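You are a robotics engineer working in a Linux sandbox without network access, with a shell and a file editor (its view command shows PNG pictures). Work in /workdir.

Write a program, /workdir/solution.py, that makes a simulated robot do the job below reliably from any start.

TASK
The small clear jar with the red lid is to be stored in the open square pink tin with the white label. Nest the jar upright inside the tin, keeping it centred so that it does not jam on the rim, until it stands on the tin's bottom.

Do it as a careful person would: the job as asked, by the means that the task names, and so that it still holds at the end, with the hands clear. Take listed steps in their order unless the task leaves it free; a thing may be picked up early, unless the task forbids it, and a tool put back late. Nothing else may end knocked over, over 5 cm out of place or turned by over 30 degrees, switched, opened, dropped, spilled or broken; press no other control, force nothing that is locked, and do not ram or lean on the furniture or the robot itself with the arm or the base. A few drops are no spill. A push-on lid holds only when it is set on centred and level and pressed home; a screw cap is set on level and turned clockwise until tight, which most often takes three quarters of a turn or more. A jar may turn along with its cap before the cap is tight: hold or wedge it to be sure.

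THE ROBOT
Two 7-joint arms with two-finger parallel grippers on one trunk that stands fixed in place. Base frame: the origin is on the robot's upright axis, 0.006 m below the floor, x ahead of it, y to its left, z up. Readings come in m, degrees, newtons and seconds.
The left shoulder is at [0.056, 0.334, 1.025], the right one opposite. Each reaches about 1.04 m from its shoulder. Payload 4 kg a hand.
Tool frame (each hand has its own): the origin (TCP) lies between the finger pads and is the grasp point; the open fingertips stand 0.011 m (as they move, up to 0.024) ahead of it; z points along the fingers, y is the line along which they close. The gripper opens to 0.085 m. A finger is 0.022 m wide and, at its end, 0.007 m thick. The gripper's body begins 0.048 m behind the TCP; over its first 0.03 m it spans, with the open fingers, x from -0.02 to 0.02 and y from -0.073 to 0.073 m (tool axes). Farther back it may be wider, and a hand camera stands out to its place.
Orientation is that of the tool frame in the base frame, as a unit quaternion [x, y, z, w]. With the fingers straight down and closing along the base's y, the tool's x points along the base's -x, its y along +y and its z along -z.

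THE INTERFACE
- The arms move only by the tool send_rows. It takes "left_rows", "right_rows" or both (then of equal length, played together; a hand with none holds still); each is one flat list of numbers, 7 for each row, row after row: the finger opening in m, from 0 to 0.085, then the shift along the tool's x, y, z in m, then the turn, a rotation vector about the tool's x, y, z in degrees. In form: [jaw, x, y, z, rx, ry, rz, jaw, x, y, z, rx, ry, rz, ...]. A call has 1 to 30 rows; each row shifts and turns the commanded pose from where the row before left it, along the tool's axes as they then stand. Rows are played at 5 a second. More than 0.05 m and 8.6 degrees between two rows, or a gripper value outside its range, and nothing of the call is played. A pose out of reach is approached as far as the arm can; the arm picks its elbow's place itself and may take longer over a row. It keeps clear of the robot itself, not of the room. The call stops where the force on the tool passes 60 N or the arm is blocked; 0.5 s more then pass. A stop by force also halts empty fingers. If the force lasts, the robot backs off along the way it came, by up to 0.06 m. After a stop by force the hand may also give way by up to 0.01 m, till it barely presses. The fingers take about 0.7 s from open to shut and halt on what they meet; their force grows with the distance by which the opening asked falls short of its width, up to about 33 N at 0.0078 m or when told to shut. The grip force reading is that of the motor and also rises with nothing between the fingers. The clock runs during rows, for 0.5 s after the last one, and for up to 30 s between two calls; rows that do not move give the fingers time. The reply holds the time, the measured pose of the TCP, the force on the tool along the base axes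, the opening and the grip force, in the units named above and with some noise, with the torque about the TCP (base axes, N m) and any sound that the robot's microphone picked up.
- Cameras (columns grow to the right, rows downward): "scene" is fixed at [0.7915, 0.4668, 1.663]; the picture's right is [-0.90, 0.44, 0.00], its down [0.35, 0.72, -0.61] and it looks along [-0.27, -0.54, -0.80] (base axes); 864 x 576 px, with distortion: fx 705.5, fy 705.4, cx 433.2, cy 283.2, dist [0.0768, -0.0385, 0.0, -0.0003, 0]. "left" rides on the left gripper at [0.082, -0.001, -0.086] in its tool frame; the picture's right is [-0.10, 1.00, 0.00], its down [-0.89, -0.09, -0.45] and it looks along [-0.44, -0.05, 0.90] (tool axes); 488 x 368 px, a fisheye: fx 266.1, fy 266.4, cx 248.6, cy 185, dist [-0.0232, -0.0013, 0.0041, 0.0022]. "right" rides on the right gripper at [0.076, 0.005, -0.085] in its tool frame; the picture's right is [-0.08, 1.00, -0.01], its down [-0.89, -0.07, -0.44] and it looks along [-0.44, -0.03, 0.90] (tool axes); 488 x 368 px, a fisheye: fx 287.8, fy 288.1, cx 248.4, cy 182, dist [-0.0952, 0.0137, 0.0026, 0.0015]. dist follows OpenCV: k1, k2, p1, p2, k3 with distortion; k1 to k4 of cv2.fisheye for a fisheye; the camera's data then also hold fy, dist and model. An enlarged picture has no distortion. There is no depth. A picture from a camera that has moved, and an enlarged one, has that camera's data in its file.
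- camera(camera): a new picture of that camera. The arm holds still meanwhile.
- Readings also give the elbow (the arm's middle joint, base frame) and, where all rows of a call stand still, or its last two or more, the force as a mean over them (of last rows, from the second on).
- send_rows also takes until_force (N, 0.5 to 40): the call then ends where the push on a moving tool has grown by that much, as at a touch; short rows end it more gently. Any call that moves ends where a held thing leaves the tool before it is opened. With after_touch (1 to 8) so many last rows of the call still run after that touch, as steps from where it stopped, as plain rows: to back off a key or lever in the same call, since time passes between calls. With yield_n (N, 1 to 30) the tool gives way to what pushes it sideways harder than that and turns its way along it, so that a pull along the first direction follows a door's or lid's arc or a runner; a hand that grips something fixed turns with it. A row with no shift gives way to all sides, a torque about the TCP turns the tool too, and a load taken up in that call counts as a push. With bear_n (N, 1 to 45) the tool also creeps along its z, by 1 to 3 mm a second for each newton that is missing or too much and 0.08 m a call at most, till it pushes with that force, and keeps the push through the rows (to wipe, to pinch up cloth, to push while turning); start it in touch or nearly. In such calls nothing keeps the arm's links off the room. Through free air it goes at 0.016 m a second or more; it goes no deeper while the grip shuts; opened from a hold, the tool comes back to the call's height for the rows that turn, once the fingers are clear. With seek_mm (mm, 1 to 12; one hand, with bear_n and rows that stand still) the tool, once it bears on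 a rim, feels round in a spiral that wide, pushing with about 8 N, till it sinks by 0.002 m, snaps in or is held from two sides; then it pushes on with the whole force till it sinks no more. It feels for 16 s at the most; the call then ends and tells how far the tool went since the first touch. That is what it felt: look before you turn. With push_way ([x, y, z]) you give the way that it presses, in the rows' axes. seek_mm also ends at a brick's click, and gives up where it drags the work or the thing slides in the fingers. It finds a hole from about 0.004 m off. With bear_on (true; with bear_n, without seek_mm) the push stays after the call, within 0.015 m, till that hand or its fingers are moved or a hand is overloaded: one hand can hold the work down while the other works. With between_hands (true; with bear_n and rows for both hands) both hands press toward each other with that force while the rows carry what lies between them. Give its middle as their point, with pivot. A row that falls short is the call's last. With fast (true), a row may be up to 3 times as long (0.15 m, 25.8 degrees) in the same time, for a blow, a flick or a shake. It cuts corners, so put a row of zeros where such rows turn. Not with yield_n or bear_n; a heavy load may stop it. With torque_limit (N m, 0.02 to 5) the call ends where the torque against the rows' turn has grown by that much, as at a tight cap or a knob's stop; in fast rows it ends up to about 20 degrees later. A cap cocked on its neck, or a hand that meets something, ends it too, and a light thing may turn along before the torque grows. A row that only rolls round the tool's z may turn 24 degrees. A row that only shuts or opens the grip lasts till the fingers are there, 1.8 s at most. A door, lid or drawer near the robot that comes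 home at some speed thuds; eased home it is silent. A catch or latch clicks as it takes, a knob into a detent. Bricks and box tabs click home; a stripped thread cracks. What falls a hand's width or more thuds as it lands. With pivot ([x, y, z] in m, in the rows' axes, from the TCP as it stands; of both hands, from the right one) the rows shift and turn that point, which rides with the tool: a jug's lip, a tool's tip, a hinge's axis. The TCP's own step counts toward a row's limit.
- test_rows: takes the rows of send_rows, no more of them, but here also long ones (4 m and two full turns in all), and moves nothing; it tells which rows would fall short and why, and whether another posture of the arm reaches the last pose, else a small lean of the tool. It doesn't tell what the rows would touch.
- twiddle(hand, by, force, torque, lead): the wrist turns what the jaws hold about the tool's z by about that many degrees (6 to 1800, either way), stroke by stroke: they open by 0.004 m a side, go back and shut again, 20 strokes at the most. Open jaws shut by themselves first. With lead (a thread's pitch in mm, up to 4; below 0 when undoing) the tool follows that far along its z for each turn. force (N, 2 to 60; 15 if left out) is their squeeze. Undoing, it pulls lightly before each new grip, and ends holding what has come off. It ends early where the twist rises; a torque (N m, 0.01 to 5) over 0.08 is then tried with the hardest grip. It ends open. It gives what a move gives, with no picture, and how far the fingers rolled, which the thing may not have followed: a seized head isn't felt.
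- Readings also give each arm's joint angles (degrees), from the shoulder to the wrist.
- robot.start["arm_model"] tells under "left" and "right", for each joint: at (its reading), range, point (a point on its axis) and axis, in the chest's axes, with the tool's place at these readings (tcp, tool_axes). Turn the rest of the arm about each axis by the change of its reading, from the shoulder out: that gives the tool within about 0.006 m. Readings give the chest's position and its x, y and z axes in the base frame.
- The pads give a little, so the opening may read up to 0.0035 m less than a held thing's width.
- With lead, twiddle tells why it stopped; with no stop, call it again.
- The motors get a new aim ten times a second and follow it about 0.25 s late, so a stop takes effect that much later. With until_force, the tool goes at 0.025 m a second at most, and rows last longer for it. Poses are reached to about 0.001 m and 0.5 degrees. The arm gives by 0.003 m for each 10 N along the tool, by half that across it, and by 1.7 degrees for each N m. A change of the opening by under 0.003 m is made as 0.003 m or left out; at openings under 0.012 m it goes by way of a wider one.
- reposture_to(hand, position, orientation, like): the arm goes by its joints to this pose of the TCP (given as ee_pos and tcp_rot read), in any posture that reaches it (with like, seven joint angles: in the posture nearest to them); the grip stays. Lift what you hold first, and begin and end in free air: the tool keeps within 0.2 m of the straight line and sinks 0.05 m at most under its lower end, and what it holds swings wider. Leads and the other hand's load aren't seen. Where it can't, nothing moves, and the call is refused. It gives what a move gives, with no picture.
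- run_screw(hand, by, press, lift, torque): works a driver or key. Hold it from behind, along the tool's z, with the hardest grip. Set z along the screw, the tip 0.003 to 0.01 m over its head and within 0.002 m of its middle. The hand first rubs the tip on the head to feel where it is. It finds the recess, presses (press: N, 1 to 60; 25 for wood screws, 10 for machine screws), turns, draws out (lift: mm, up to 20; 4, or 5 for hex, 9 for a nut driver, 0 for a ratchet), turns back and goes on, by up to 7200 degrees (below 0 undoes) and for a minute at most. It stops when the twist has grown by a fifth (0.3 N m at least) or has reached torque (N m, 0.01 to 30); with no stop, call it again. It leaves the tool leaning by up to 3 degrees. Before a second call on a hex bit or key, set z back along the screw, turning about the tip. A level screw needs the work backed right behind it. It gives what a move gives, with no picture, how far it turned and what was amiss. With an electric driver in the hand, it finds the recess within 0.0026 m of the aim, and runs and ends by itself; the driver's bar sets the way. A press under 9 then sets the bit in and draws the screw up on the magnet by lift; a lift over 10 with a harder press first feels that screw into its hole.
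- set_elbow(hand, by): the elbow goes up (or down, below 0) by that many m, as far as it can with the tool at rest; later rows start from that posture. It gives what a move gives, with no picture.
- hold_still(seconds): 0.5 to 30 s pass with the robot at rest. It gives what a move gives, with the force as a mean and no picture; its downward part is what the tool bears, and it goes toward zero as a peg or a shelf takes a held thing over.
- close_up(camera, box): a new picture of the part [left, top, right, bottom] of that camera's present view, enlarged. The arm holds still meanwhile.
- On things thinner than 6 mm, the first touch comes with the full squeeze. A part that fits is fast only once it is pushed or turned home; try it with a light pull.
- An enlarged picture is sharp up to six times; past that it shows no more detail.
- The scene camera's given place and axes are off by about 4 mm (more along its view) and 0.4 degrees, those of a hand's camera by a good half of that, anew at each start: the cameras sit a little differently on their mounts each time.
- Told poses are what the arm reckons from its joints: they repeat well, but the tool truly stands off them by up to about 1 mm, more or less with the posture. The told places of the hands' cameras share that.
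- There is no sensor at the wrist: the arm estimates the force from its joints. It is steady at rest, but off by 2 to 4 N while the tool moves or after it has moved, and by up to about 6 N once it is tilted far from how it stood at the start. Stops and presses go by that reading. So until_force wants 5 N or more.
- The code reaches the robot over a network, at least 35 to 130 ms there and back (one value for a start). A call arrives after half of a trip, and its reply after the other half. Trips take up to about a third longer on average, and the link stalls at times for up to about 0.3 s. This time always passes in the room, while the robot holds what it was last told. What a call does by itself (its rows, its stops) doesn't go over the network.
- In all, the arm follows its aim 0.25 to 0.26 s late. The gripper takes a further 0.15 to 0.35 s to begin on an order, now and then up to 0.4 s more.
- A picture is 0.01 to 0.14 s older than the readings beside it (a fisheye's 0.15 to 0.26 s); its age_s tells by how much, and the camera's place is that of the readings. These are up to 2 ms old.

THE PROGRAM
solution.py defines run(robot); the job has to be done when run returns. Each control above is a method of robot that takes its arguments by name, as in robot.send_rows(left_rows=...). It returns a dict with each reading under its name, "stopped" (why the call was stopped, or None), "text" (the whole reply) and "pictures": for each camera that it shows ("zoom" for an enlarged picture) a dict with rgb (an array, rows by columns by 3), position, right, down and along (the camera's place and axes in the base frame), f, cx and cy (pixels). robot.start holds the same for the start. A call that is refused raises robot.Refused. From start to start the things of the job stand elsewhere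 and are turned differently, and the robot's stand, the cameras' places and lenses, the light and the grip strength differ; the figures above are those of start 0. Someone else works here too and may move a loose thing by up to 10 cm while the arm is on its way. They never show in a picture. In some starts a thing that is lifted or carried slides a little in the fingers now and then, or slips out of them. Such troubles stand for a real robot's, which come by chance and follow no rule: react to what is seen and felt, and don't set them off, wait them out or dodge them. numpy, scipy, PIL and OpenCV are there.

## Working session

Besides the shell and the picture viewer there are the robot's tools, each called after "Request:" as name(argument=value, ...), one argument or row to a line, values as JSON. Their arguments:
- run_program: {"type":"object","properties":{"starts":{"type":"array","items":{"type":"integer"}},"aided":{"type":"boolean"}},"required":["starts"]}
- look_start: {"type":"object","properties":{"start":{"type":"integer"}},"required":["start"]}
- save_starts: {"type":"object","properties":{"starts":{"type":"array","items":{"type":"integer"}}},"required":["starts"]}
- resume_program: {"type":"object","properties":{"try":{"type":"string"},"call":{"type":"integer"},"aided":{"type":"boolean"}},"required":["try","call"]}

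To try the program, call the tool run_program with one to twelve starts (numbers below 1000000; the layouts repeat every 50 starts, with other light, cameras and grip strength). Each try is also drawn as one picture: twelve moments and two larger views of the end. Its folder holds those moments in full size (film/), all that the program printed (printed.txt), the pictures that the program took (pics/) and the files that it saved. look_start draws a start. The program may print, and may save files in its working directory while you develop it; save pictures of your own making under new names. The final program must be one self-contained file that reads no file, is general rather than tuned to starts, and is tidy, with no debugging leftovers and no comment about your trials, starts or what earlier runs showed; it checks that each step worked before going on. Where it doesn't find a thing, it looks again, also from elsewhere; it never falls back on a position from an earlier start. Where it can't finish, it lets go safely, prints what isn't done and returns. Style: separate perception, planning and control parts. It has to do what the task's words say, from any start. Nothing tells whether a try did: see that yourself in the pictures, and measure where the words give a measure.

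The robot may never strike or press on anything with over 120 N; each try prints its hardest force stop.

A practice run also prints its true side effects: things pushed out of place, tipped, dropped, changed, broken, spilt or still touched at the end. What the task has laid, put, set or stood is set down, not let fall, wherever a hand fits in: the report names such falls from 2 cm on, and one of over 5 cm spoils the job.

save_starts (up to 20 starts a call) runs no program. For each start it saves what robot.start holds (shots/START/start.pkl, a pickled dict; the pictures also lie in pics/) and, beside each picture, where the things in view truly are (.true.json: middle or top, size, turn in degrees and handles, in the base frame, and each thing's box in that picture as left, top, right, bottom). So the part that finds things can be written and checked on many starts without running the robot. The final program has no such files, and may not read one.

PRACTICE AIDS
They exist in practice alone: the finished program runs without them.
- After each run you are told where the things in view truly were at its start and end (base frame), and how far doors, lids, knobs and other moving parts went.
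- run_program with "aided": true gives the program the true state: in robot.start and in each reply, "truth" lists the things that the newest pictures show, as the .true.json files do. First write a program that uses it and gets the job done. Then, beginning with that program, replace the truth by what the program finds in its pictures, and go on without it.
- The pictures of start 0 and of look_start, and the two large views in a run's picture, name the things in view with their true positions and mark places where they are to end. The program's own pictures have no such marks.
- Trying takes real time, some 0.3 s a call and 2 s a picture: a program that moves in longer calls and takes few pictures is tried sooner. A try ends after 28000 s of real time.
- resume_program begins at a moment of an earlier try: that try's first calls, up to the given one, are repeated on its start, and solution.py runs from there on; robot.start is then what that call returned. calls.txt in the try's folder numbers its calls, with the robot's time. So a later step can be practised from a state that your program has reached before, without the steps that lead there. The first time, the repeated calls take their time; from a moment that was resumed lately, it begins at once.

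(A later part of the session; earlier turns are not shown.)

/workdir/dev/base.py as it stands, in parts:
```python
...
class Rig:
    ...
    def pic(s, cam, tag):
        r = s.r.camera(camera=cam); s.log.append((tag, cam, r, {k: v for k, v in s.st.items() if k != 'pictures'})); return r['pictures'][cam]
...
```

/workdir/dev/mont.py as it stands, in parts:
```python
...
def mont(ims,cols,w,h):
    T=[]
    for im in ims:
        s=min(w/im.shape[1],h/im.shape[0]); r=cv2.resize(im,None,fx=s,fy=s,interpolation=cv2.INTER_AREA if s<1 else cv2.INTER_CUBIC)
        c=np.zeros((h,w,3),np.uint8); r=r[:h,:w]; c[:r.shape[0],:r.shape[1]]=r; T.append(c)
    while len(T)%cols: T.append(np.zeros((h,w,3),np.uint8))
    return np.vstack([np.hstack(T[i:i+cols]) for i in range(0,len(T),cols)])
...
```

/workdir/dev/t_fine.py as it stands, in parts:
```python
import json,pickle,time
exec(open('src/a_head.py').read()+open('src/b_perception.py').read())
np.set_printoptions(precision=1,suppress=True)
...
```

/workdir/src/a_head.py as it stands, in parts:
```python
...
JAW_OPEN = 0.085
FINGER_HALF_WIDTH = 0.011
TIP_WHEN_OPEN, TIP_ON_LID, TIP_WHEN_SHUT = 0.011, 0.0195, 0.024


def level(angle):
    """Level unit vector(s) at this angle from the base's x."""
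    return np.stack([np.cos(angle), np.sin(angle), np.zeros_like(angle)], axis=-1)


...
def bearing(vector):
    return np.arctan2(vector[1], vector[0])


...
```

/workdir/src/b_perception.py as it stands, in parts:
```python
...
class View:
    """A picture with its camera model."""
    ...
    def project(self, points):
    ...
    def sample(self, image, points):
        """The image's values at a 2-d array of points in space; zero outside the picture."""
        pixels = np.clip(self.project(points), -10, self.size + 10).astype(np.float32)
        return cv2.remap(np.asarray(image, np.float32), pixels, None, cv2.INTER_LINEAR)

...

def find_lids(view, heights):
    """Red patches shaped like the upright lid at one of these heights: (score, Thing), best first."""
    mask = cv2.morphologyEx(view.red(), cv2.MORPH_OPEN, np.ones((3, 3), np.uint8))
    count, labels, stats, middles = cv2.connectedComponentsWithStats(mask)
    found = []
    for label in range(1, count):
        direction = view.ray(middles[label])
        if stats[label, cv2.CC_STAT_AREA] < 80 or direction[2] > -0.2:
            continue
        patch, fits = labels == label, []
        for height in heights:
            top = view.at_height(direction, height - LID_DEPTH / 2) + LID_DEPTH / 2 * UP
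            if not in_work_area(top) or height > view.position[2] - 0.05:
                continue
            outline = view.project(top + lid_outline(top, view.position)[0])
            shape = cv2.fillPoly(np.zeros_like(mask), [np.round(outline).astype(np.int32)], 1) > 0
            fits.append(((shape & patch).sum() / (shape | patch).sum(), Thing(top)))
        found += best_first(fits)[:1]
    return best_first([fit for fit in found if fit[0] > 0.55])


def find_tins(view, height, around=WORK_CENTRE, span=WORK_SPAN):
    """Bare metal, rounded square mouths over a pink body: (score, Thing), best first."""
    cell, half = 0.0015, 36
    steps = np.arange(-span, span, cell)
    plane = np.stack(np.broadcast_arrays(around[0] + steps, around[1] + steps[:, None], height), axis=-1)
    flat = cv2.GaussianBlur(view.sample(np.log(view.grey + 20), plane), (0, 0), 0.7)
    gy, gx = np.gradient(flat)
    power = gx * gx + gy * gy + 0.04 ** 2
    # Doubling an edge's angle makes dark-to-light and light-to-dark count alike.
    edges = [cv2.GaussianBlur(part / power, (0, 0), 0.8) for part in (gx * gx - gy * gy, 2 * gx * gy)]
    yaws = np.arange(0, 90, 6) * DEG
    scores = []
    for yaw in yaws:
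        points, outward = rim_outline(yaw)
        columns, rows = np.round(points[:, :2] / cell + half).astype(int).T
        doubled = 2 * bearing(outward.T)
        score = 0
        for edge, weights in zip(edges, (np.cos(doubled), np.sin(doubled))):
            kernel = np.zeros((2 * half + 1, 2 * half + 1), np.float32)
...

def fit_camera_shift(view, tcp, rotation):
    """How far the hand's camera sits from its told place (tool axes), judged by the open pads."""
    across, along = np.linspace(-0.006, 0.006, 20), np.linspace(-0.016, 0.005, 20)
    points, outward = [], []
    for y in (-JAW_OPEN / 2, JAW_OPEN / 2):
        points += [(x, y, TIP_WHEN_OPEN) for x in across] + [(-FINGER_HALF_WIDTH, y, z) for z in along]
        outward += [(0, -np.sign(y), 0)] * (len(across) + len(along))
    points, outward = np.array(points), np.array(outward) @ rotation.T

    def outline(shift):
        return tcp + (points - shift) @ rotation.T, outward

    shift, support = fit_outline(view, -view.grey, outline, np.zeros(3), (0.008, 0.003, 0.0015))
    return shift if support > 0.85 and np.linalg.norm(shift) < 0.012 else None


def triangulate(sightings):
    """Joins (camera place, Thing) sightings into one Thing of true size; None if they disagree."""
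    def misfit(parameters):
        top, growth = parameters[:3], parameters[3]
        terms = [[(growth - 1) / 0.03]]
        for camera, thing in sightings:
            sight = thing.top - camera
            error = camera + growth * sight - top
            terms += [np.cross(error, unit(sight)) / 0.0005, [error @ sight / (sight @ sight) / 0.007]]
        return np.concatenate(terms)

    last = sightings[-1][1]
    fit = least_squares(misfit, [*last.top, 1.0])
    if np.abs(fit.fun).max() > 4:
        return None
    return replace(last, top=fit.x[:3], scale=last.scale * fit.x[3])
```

View /tmp/o.png

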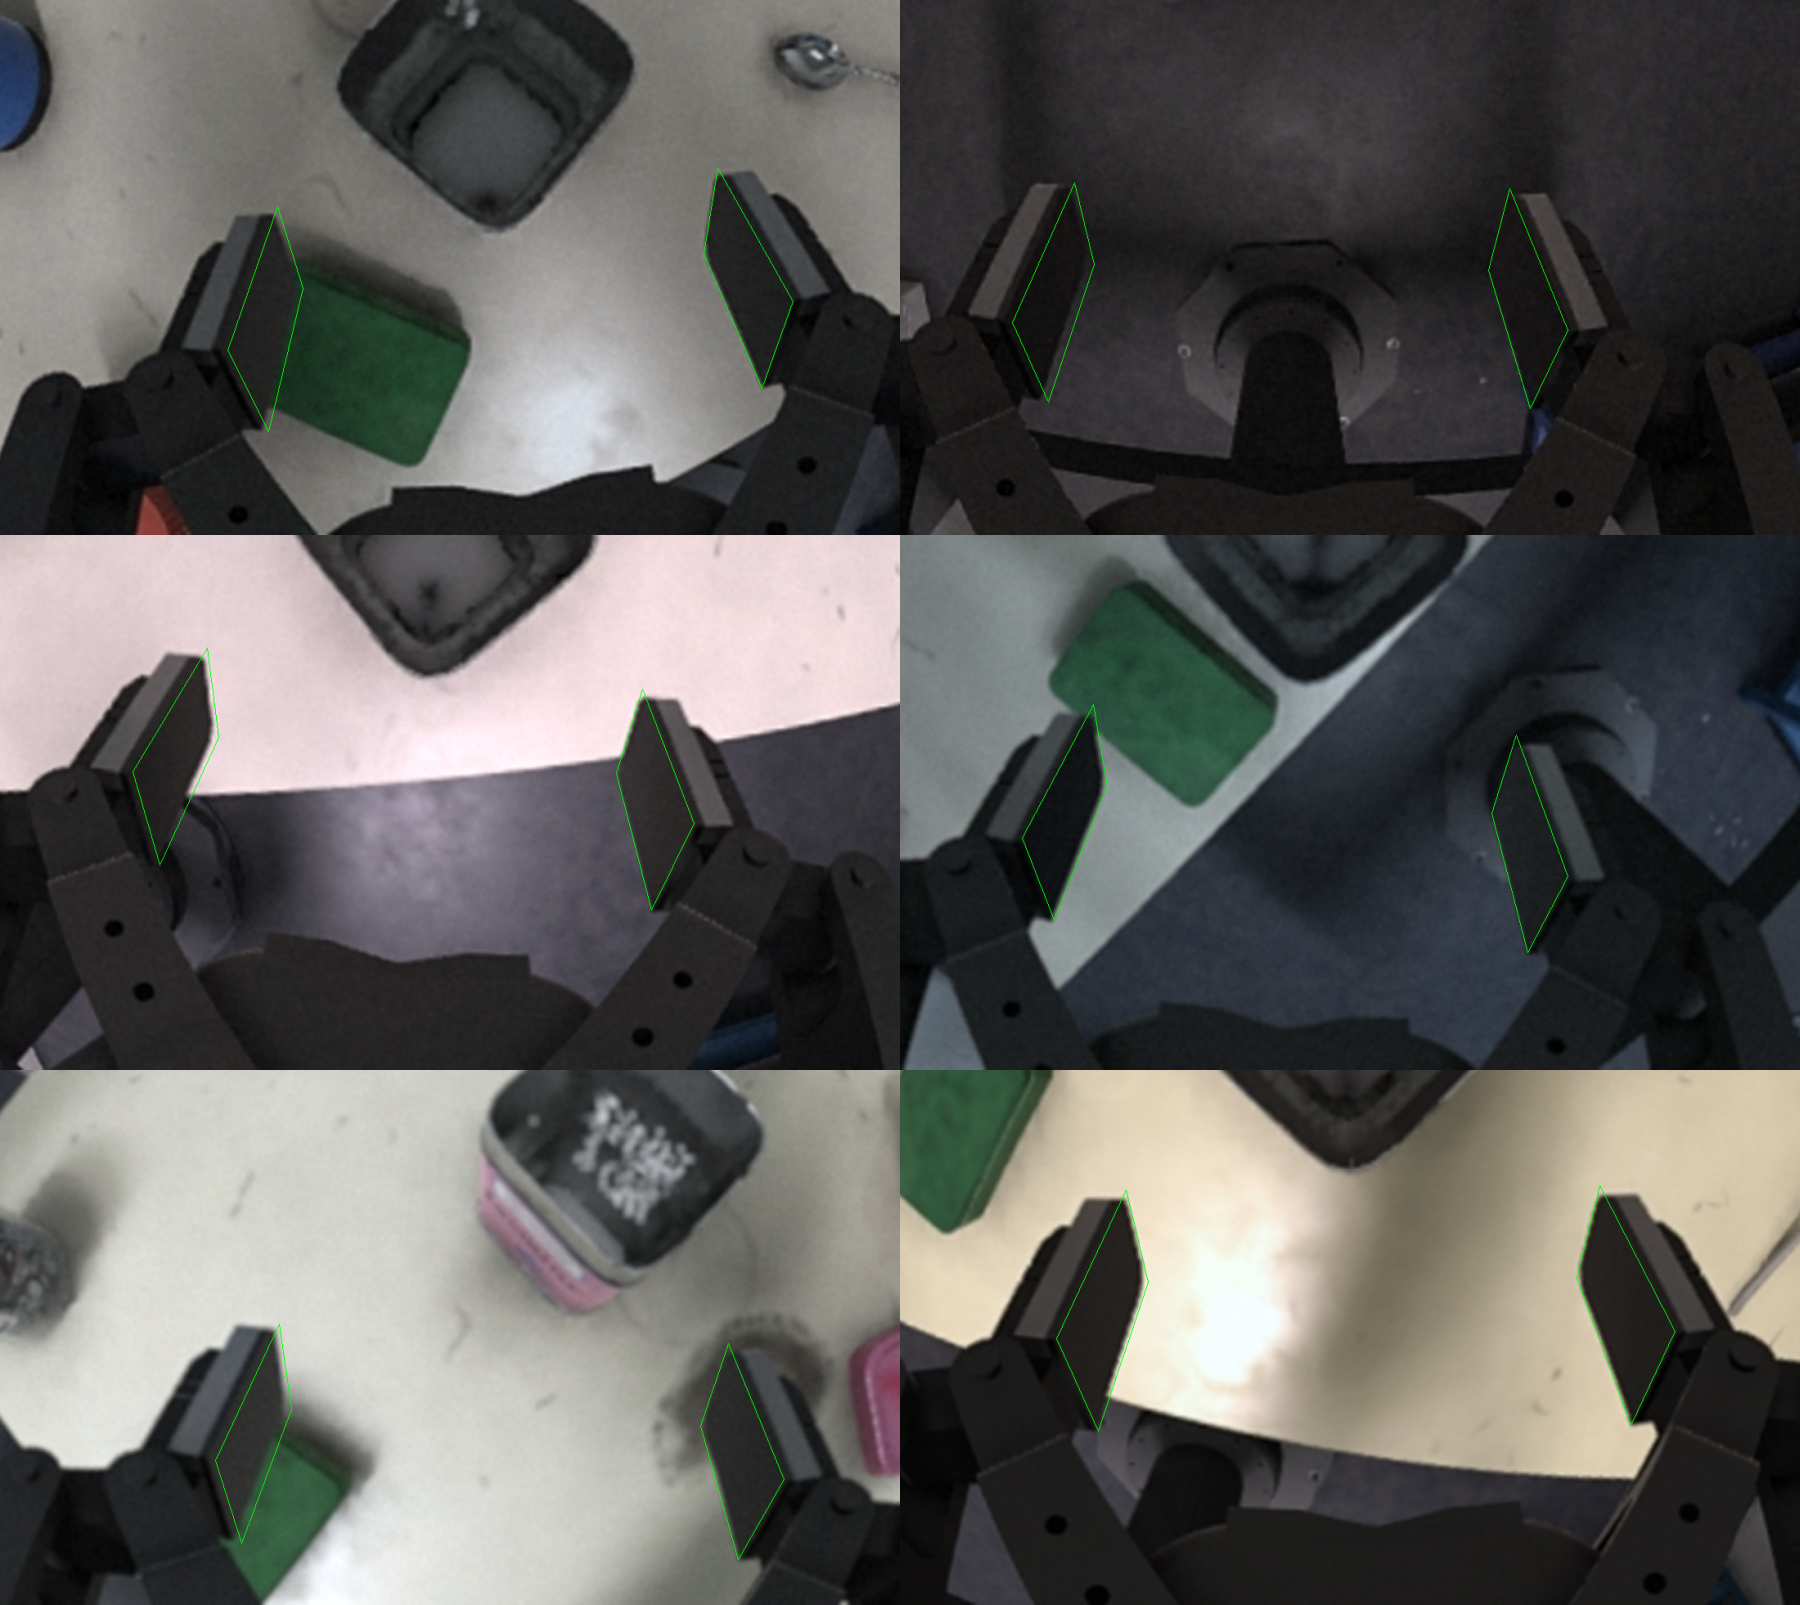

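```bash
cd /workdir && python3 - <<'E'
s=open('src/b_perception.py').read()
a=s.index('def fit_camera_shift'); b=s.index('def triangulate')
s=s[:a]+'''def fit_camera_shift(view, tcp, rotation):
    """How far the hand's camera sits from its told place (tool axes), judged by the open pads."""
    x, inner, outer, root, tip = FINGER_HALF_WIDTH, *PAD_FACES, PAD_ROOT, TIP_WHEN_OPEN
    corners = np.array([(-x, inner, root), (-x, inner, tip), (x, inner, tip), (x, inner, root),
                        (x, outer, root), (x, outer, tip), (x, inner, tip)])
    corners = np.stack([corners, corners * (1, -1, 1)]) @ rotation.T + tcp
    lines = np.diff(corners, axis=1)
    shares = np.linspace(0.15, 0.85, 8)[:, None, None, None]
    points, further = ((corners[:, :-1] + (shares + more) * lines).reshape(-1, 3) for more in (0, 0.01))
    doubled = 2 * bearing((view.project(further) - view.project(points)).T) + np.pi
    edges = edge_field(np.log(view.grey + 20))
    grid = np.stack(np.meshgrid(*[np.linspace(-1, 1, 21)] * 3), axis=-1).reshape(-1, 3)
    shift, score = np.zeros(3), 0.0
    for reach in (0.010, 0.0015):
        shifts = shift + reach * grid
        seen_at = points - (shifts @ rotation.T)[:, None]
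        scores = (view.sample(edges, seen_at) * level(doubled)[:, :2]).sum(axis=2).mean(axis=1)
        shift, score = shifts[scores.argmax()], scores.max()
    return score, shift


'''+s[b:]
s=s.replace('''    flat = cv2.GaussianBlur(view.sample(np.log(view.grey + 20), plane), (0, 0), 0.7)
    gy, gx = np.gradient(flat)
    power = gx * gx + gy * gy + 0.04 ** 2
    # Doubling an edge's angle makes dark-to-light and light-to-dark count alike.
    edges = [cv2.GaussianBlur(part / power, (0, 0), 0.8) for part in (gx * gx - gy * gy, 2 * gx * gy)]
''','''    edges = cv2.split(edge_field(view.sample(np.log(view.grey + 20), plane)))
''')
s=s.replace('''def find_lids(''','''def edge_field(image):
    """Each pixel's edge as a vector at twice its angle, so that either side may be the lighter."""
    gy, gx = np.gradient(cv2.GaussianBlur(image, (0, 0), 0.7))
    power = gx * gx + gy * gy + 0.04 ** 2
    return cv2.GaussianBlur(np.dstack([gx * gx - gy * gy, 2 * gx * gy]) / power[..., None], (0, 0), 0.8)


def find_lids(''')
open('src/b_perception.py','w').write(s)
s=open('src/a_head.py').read()
s=s.replace("FINGER_HALF_WIDTH = 0.011\n","FINGER_HALF_WIDTH = 0.011\nPAD_FACES, PAD_ROOT = (0.0430, 0.0500), -0.0265\n")
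open('src/a_head.py','w').write(s)
E
cat > dev/t_pads.py <<'E'
import json,pickle,time,sys
sys.path.insert(0,'dev'); from mont import mont
exec(open('src/a_head.py').read()+open('src/b_perception.py').read())
np.set_printoptions(precision=1,suppress=True)
SHIFT={0:(0.3,-2.3,-2.0),18:(-.6,-1,.5),15:(0.1,-.6,-6.3),14:(.3,-.2,-1),3:(-.3,-1.2,-3.3),19:(-.3,-.4,-2)}
ims=[]
def draw(pic,p,R,sh):
    v=View(pic,R@sh)
    im=cv2.resize(pic['rgb'][...,::-1],None,fx=5,fy=5,interpolation=cv2.INTER_CUBIC); im=(255*(im/255.)**0.6).astype(np.uint8)
    x, inner, outer, root, tip = FINGER_HALF_WIDTH, *PAD_FACES, PAD_ROOT, TIP_WHEN_OPEN
    c = np.array([(-x, inner, root), (-x, inner, tip), (x, inner, tip), (x, inner, root),(x, outer, root), (x, outer, tip), (x, inner, tip)])
    out=[]
    for sg in (-1,1):
        uv=(v.project(p+(c*(1,sg,1))@R.T)+.5)*5-.5
        cv2.polylines(im,[np.round(uv).astype(np.int32)],False,(0,255,0),1)
        m=uv.mean(0).astype(int); out.append(im[m[1]-220:m[1]+320,m[0]-170:m[0]+170])
    return out
if __name__=='__main__':
  for s in (0,18,15,14,3,19):
    L=pickle.load(open(f'runs/010_start{s}/log.pkl','rb')); h=L[0][1]; print(s,h,SHIFT[s])
    d=pickle.load(open(f'shots/{s}/start.pkl','rb'))
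    for tag,cam,r,st in [('start',h,d,d)]+L:
        if tag in('start','tin_far','tin_near','jar_far','jar_near') and cam==h:
            R=Rotation.from_quat(st[h+'_tcp_rot']).as_matrix(); p=np.array(st[h+'_ee_pos'])
            t0=time.time(); sc,sh=fit_camera_shift(View(r['pictures'][cam]),p,R); print('  ',tag,round(sc,2),sh*1000,round(time.time()-t0,2))
            if tag=='tin_near': ims+=draw(r['pictures'][cam],p,R,sh)
  cv2.imwrite('/tmp/o.png',mont(ims,6,300,476))
E
python3 dev/t_pads.py
```

```text
0 left (0.3, -2.3, -2.0)
   start 0.6 [-0.1 -1.3  0.3] 0.25
   tin_far 0.52 [-0.1 -1.7 -2. ] 0.18
   tin_near 0.5 [ 0.2 -1.7 -2.3] 0.17
   jar_far 0.57 [-0.4 -1.4 -1.7] 0.16
   jar_near 0.6 [-1.1 -1.7 -0.8] 0.16
18 left (-0.6, -1, 0.5)
   start 0.49 [-1.3 -0.7  3.3] 0.17
   tin_far 0.57 [-1.4 -0.3  1. ] 0.17
   tin_near 0.57 [-1.4 -0.4  0.9] 0.17
   jar_far 0.46 [-1.1  0.4  0.1] 0.17
   jar_near 0.6 [-1.  -0.3  0.4] 0.17
15 right (0.1, -0.6, -6.3)
   start 0.64 [-0.1 -0.3 -6.2] 0.19
   tin_far 0.6 [ 0.6 -0.3 -6.5] 0.17
   tin_near 0.6 [ 0.5 -0.1 -6. ] 0.17
   jar_far 0.53 [ 0.   0.3 -5.3] 0.18
   jar_near 0.58 [ 0.5 -0.1 -5.5] 0.18
14 left (0.3, -0.2, -1)
   start 0.63 [1.3 0.  0.9] 0.18
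   tin_far 0.65 [ 0.9 -0.3 -0.8] 0.18
   tin_near 0.68 [ 1.2 -0.1 -1. ] 0.18
   jar_far 0.54 [ 1.2 -0.3 -0.8] 0.17
   jar_near 0.6 [ 1.3 -0.3 -1.4] 0.18
3 right (-0.3, -1.2, -3.3)
   start 0.71 [-0.7 -1.1 -0.4] 0.17
   tin_far 0.53 [-1.  -0.8 -2.4] 0.2
   tin_near 0.59 [-0.7 -0.5 -2.8] 0.18
   jar_far 0.53 [-1.4 -0.5 -0.8] 0.17
   jar_near 0.62 [-1.4 -0.5 -2.3] 0.17
19 right (-0.3, -0.4, -2)
   start 0.62 [ 0.5 -0.3 -0.8] 0.17
   tin_far 0.56 [ 0.8  0.6 -0.8] 0.18
   tin_near 0.62 [ 0.6 -0.1 -2.4] 0.18
   jar_far 0.57 [-0.1  0.  -2.5] 0.17
   jar_near 0.52 [ 0.   0.2 -2.3] 0.17
```

View /tmp/o.png

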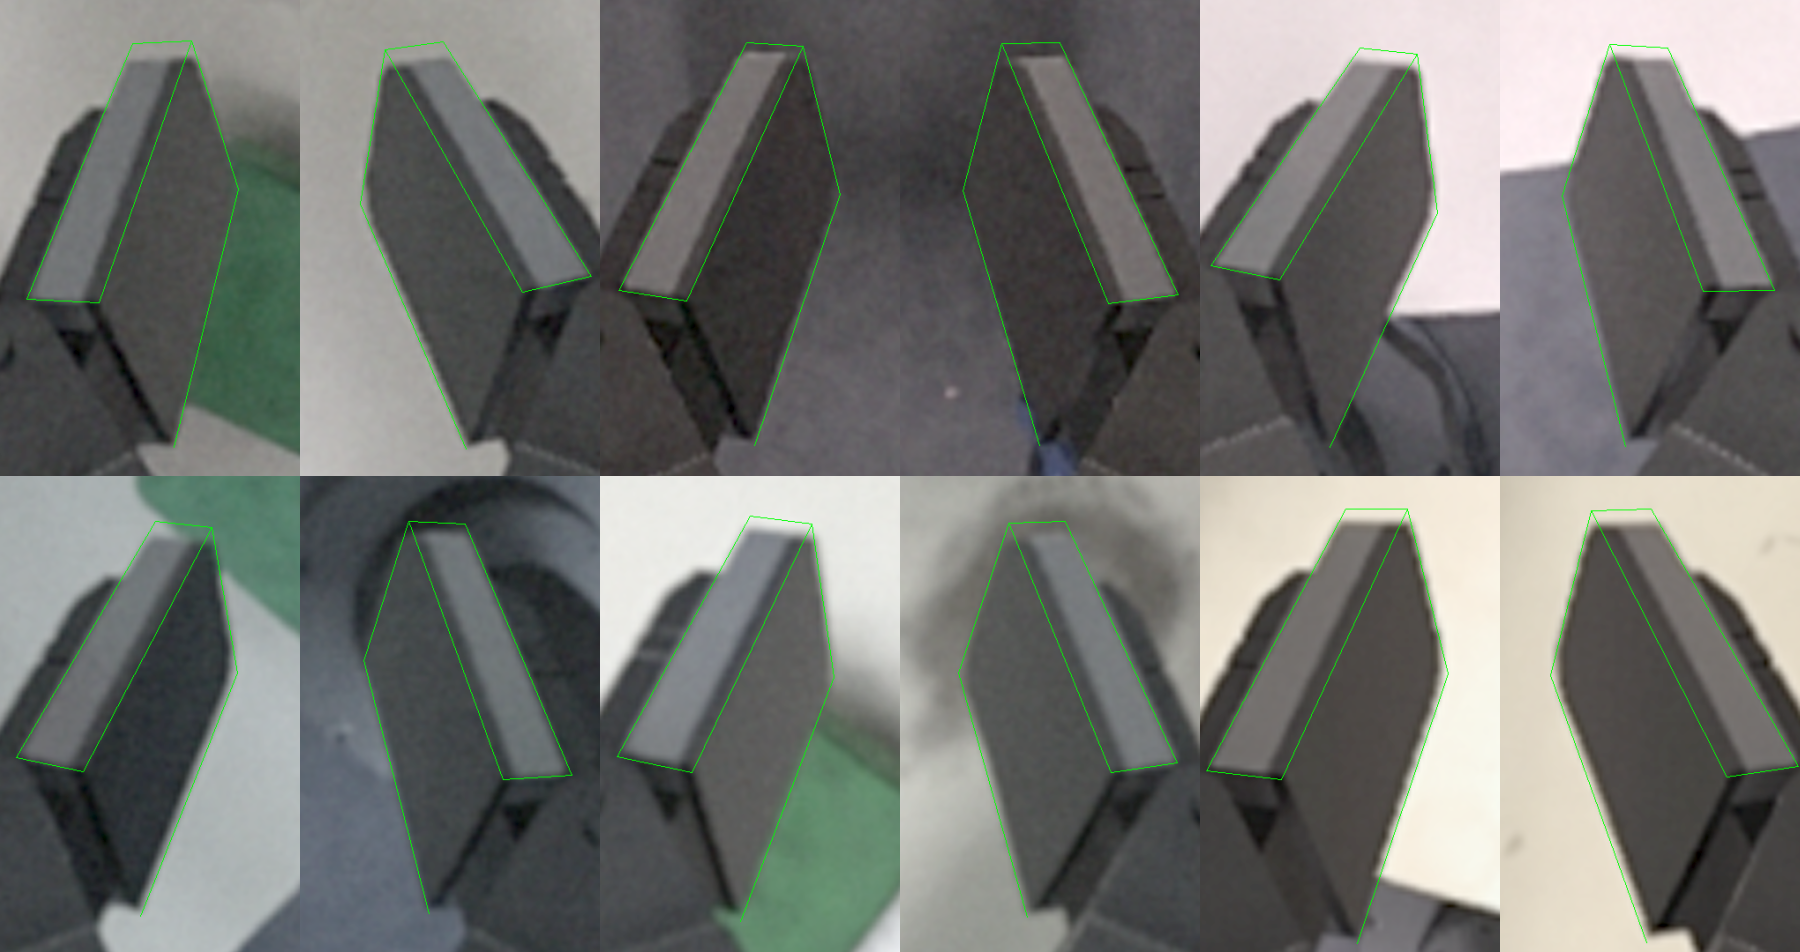

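```bash
cd /workdir && cat > dev/t_padmodel.py <<'E'
import json,pickle,time,sys
from scipy.optimize import minimize
from scipy.ndimage import map_coordinates
exec(open('src/a_head.py').read()+open('src/b_perception.py').read())
np.set_printoptions(precision=2,suppress=True)
SHIFT={0:(0.3,-2.3,-2.0),18:(-.6,-1,.5),15:(0.1,-.6,-6.3),14:(.3,-.2,-1),3:(-.3,-1.2,-3.3),19:(-.3,-.4,-2)}
D=[]
for i,s in enumerate(SHIFT):
    L=pickle.load(open(f'runs/010_start{s}/log.pkl','rb')); h=L[0][1]
    for tag,cam,r,st in L:
        if tag in('tin_far','tin_near','jar_far','jar_near') and cam==h:
            R=Rotation.from_quat(st[h+'_tcp_rot']).as_matrix(); p=np.array(st[h+'_ee_pos']); v=View(r['pictures'][cam])
            D.append((i,v,edge_field(np.log(v.grey+20)),p,R))
S0=np.array(list(SHIFT.values()))
def cost(q,verbose=False):
    x,inner,mid,outer,root,tip=q[:6]/1000; S=S0+q[6:].reshape(-1,3)
    c=np.array([(-x,inner,root),(-x,inner,tip),(x,inner,tip),(x,outer,tip),(x,outer,root),(x,mid,root),(x,mid,tip)])
    tot=[]
    for i,v,E,p,R in D:
        C=(np.stack([c,c*(1,-1,1)])-S[i]/1000)@R.T+p; l=np.diff(C,axis=1); sh=np.linspace(.15,.85,8)[:,None,None,None]
        a,b=(v.project((C[:,:-1]+(sh+m)*l).reshape(-1,3)) for m in (0,.01)); d=2*bearing((b-a).T)+np.pi
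        sc=map_coordinates(E[...,0],a.T[::-1],order=1)*np.cos(d)+map_coordinates(E[...,1],a.T[::-1],order=1)*np.sin(d)
        tot.append(sc.reshape(8,2,6).mean((0,1)))
    if verbose: print(np.mean(tot,0))
    return -np.mean(tot)+0.01*np.mean(q[6:]**2)
best=None
for tip in (8.5,10):
    q=np.r_[10.5,42.7,44.7,49.7,-26.5,tip,np.tile([0,.6,0],6)]
    r=minimize(cost,q,method='L-BFGS-B',options=dict(eps=0.02,maxiter=60)); print(r.fun,r.x[:6]); print(r.x[6:].reshape(-1,3)); cost(r.x,True)
E
python3 dev/t_padmodel.py
```

```text
-0.7411436410111101 [  9.72  42.44  45.2   50.34 -26.01   9.62]
[[-0.94  0.67 -0.08]
 [-1.01  0.82 -0.38]
 [-0.31  0.5  -0.05]
 [ 0.52 -0.03 -0.57]
 [-0.92  0.49 -0.01]
 [ 0.03  0.53 -0.85]]
[0.71 0.7  0.6  0.77 0.81 0.87]
-0.7418528286693754 [  9.72  42.51  45.29  50.44 -25.74   9.94]
[[-0.8   0.67  0.07]
 [-0.87  0.83 -0.23]
 [-0.17  0.51  0.09]
 [ 0.7  -0.03 -0.45]
 [-0.77  0.47  0.12]
 [ 0.17  0.52 -0.71]]
[0.71 0.7  0.6  0.77 0.81 0.87]
```

```bash
cd /workdir && python3 - <<'E'
s=open('src/b_perception.py').read()
a=s.index('    x, inner, outer, root, tip ='); b=s.index('    lines = np.diff')
s=s[:a]+'''    corners = tcp + np.stack([PAD_EDGES, PAD_EDGES * (1, -1, 1)]) @ rotation.T
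'''+s[b:]
open('src/b_perception.py','w').write(s)
s=open('src/a_head.py').read()
s=s.replace("PAD_FACES, PAD_ROOT = (0.0430, 0.0500), -0.0265\n","")
s=s.replace("TIP_WHEN_OPEN, TIP_ON_LID, TIP_WHEN_SHUT = 0.011, 0.0195, 0.024\n","""TIP_WHEN_OPEN, TIP_ON_LID, TIP_WHEN_SHUT = 0.011, 0.0195, 0.024
PAD_EDGES = 0.001 * np.array([  # the edges of one open pad that its hand's camera sees
    (-9.7, 42.5, -25.9), (-9.7, 42.5, 9.8), (9.7, 42.5, 9.8), (9.7, 50.4, 9.8),
    (9.7, 50.4, -25.9), (9.7, 45.2, -25.9), (9.7, 45.2, 9.8)])
""")
open('src/a_head.py','w').write(s)
s=open('dev/t_pads.py').read()
a=s.index('    x, inner'); b=s.index('    out=[]')
s=s[:a]+'    c=PAD_EDGES\n'+s[b:]
open('dev/t_pads.py','w').write(s)
E
python3 dev/t_pads.py; cat > dev/t_pads2.py <<'E'
import sys; sys.path.insert(0,'dev')
from t_pads import *
A=[]
for s in range(30):
    d=pickle.load(open(f'shots/{s}/start.pkl','rb'))
    for h in('left','right'):
        R=Rotation.from_quat(d[h+'_tcp_rot']).as_matrix(); p=np.array(d[h+'_ee_pos'])
        sc,sh=fit_camera_shift(View(d['pictures'][h]),p,R); A.append([sc,*sh*1000])
A=np.array(A); np.set_printoptions(precision=2); print(A.min(0),A.max(0),A.mean(0),A.std(0))
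E
python3 dev/t_pads2.py
```

```text
0 left (0.3, -2.3, -2.0)
   start 0.81 [-0.8 -1.3 -1.8] 0.24
   tin_far 0.79 [-0.4 -1.7 -2.1] 0.18
   tin_near 0.75 [-0.3 -1.7 -2.4] 0.18
   jar_far 0.75 [-0.7 -1.4 -1.8] 0.17
   jar_near 0.83 [-1.3 -1.5 -1.1] 0.17
18 left (-0.6, -1, 0.5)
   start 0.69 [-1.8 -0.7  0.6] 0.17
   tin_far 0.71 [-1.8 -0.4  0.6] 0.17
   tin_near 0.71 [-1.8 -0.4  0.6] 0.17
   jar_far 0.63 [-1.3  0.6  0. ] 0.17
   jar_near 0.79 [-1.4 -0.3  0.2] 0.2
15 right (0.1, -0.6, -6.3)
   start 0.79 [-0.8 -0.3 -6.6] 0.17
   tin_far 0.73 [ 0.2 -0.3 -6.8] 0.17
   tin_near 0.84 [-0.1 -0.3 -6.5] 0.17
   jar_far 0.69 [-0.4  0.3 -5.9] 0.16
   jar_near 0.84 [-0.1 -0.1 -6. ] 0.17
14 left (0.3, -0.2, -1)
   start 0.86 [ 0.9 -0.1 -1.4] 0.17
   tin_far 0.84 [ 0.7 -0.3 -1.7] 0.17
   tin_near 0.78 [ 1.   0.  -1.5] 0.17
   jar_far 0.69 [ 1.2 -0.3 -1.4] 0.17
   jar_near 0.8 [ 0.9 -0.3 -1.5] 0.17
3 right (-0.3, -1.2, -3.3)
   start 0.85 [-1.1 -1.  -2.7] 0.17
   tin_far 0.77 [-1.1 -0.8 -3. ] 0.16
   tin_near 0.78 [-1.1 -0.7 -3.3] 0.17
   jar_far 0.66 [-1.5 -0.7 -3. ] 0.17
   jar_near 0.85 [-1.  -0.7 -3.5] 0.18
19 right (-0.3, -0.4, -2)
   start 0.82 [-0.3 -0.3 -2.5] 0.17
   tin_far 0.83 [ 0.2  0.6 -3.1] 0.17
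   tin_near 0.89 [-0.1 -0.3 -2.7] 0.17
   jar_far 0.8 [-0.3  0.  -3. ] 0.16
   jar_near 0.71 [-0.5  0.2 -2.4] 0.16
[ 0.63 -4.85 -5.15 -8.15] [0.86 4.15 3.   5.15] [ 0.79  0.09  0.22 -1.69] [0.05 1.8  1.41 2.52]
```

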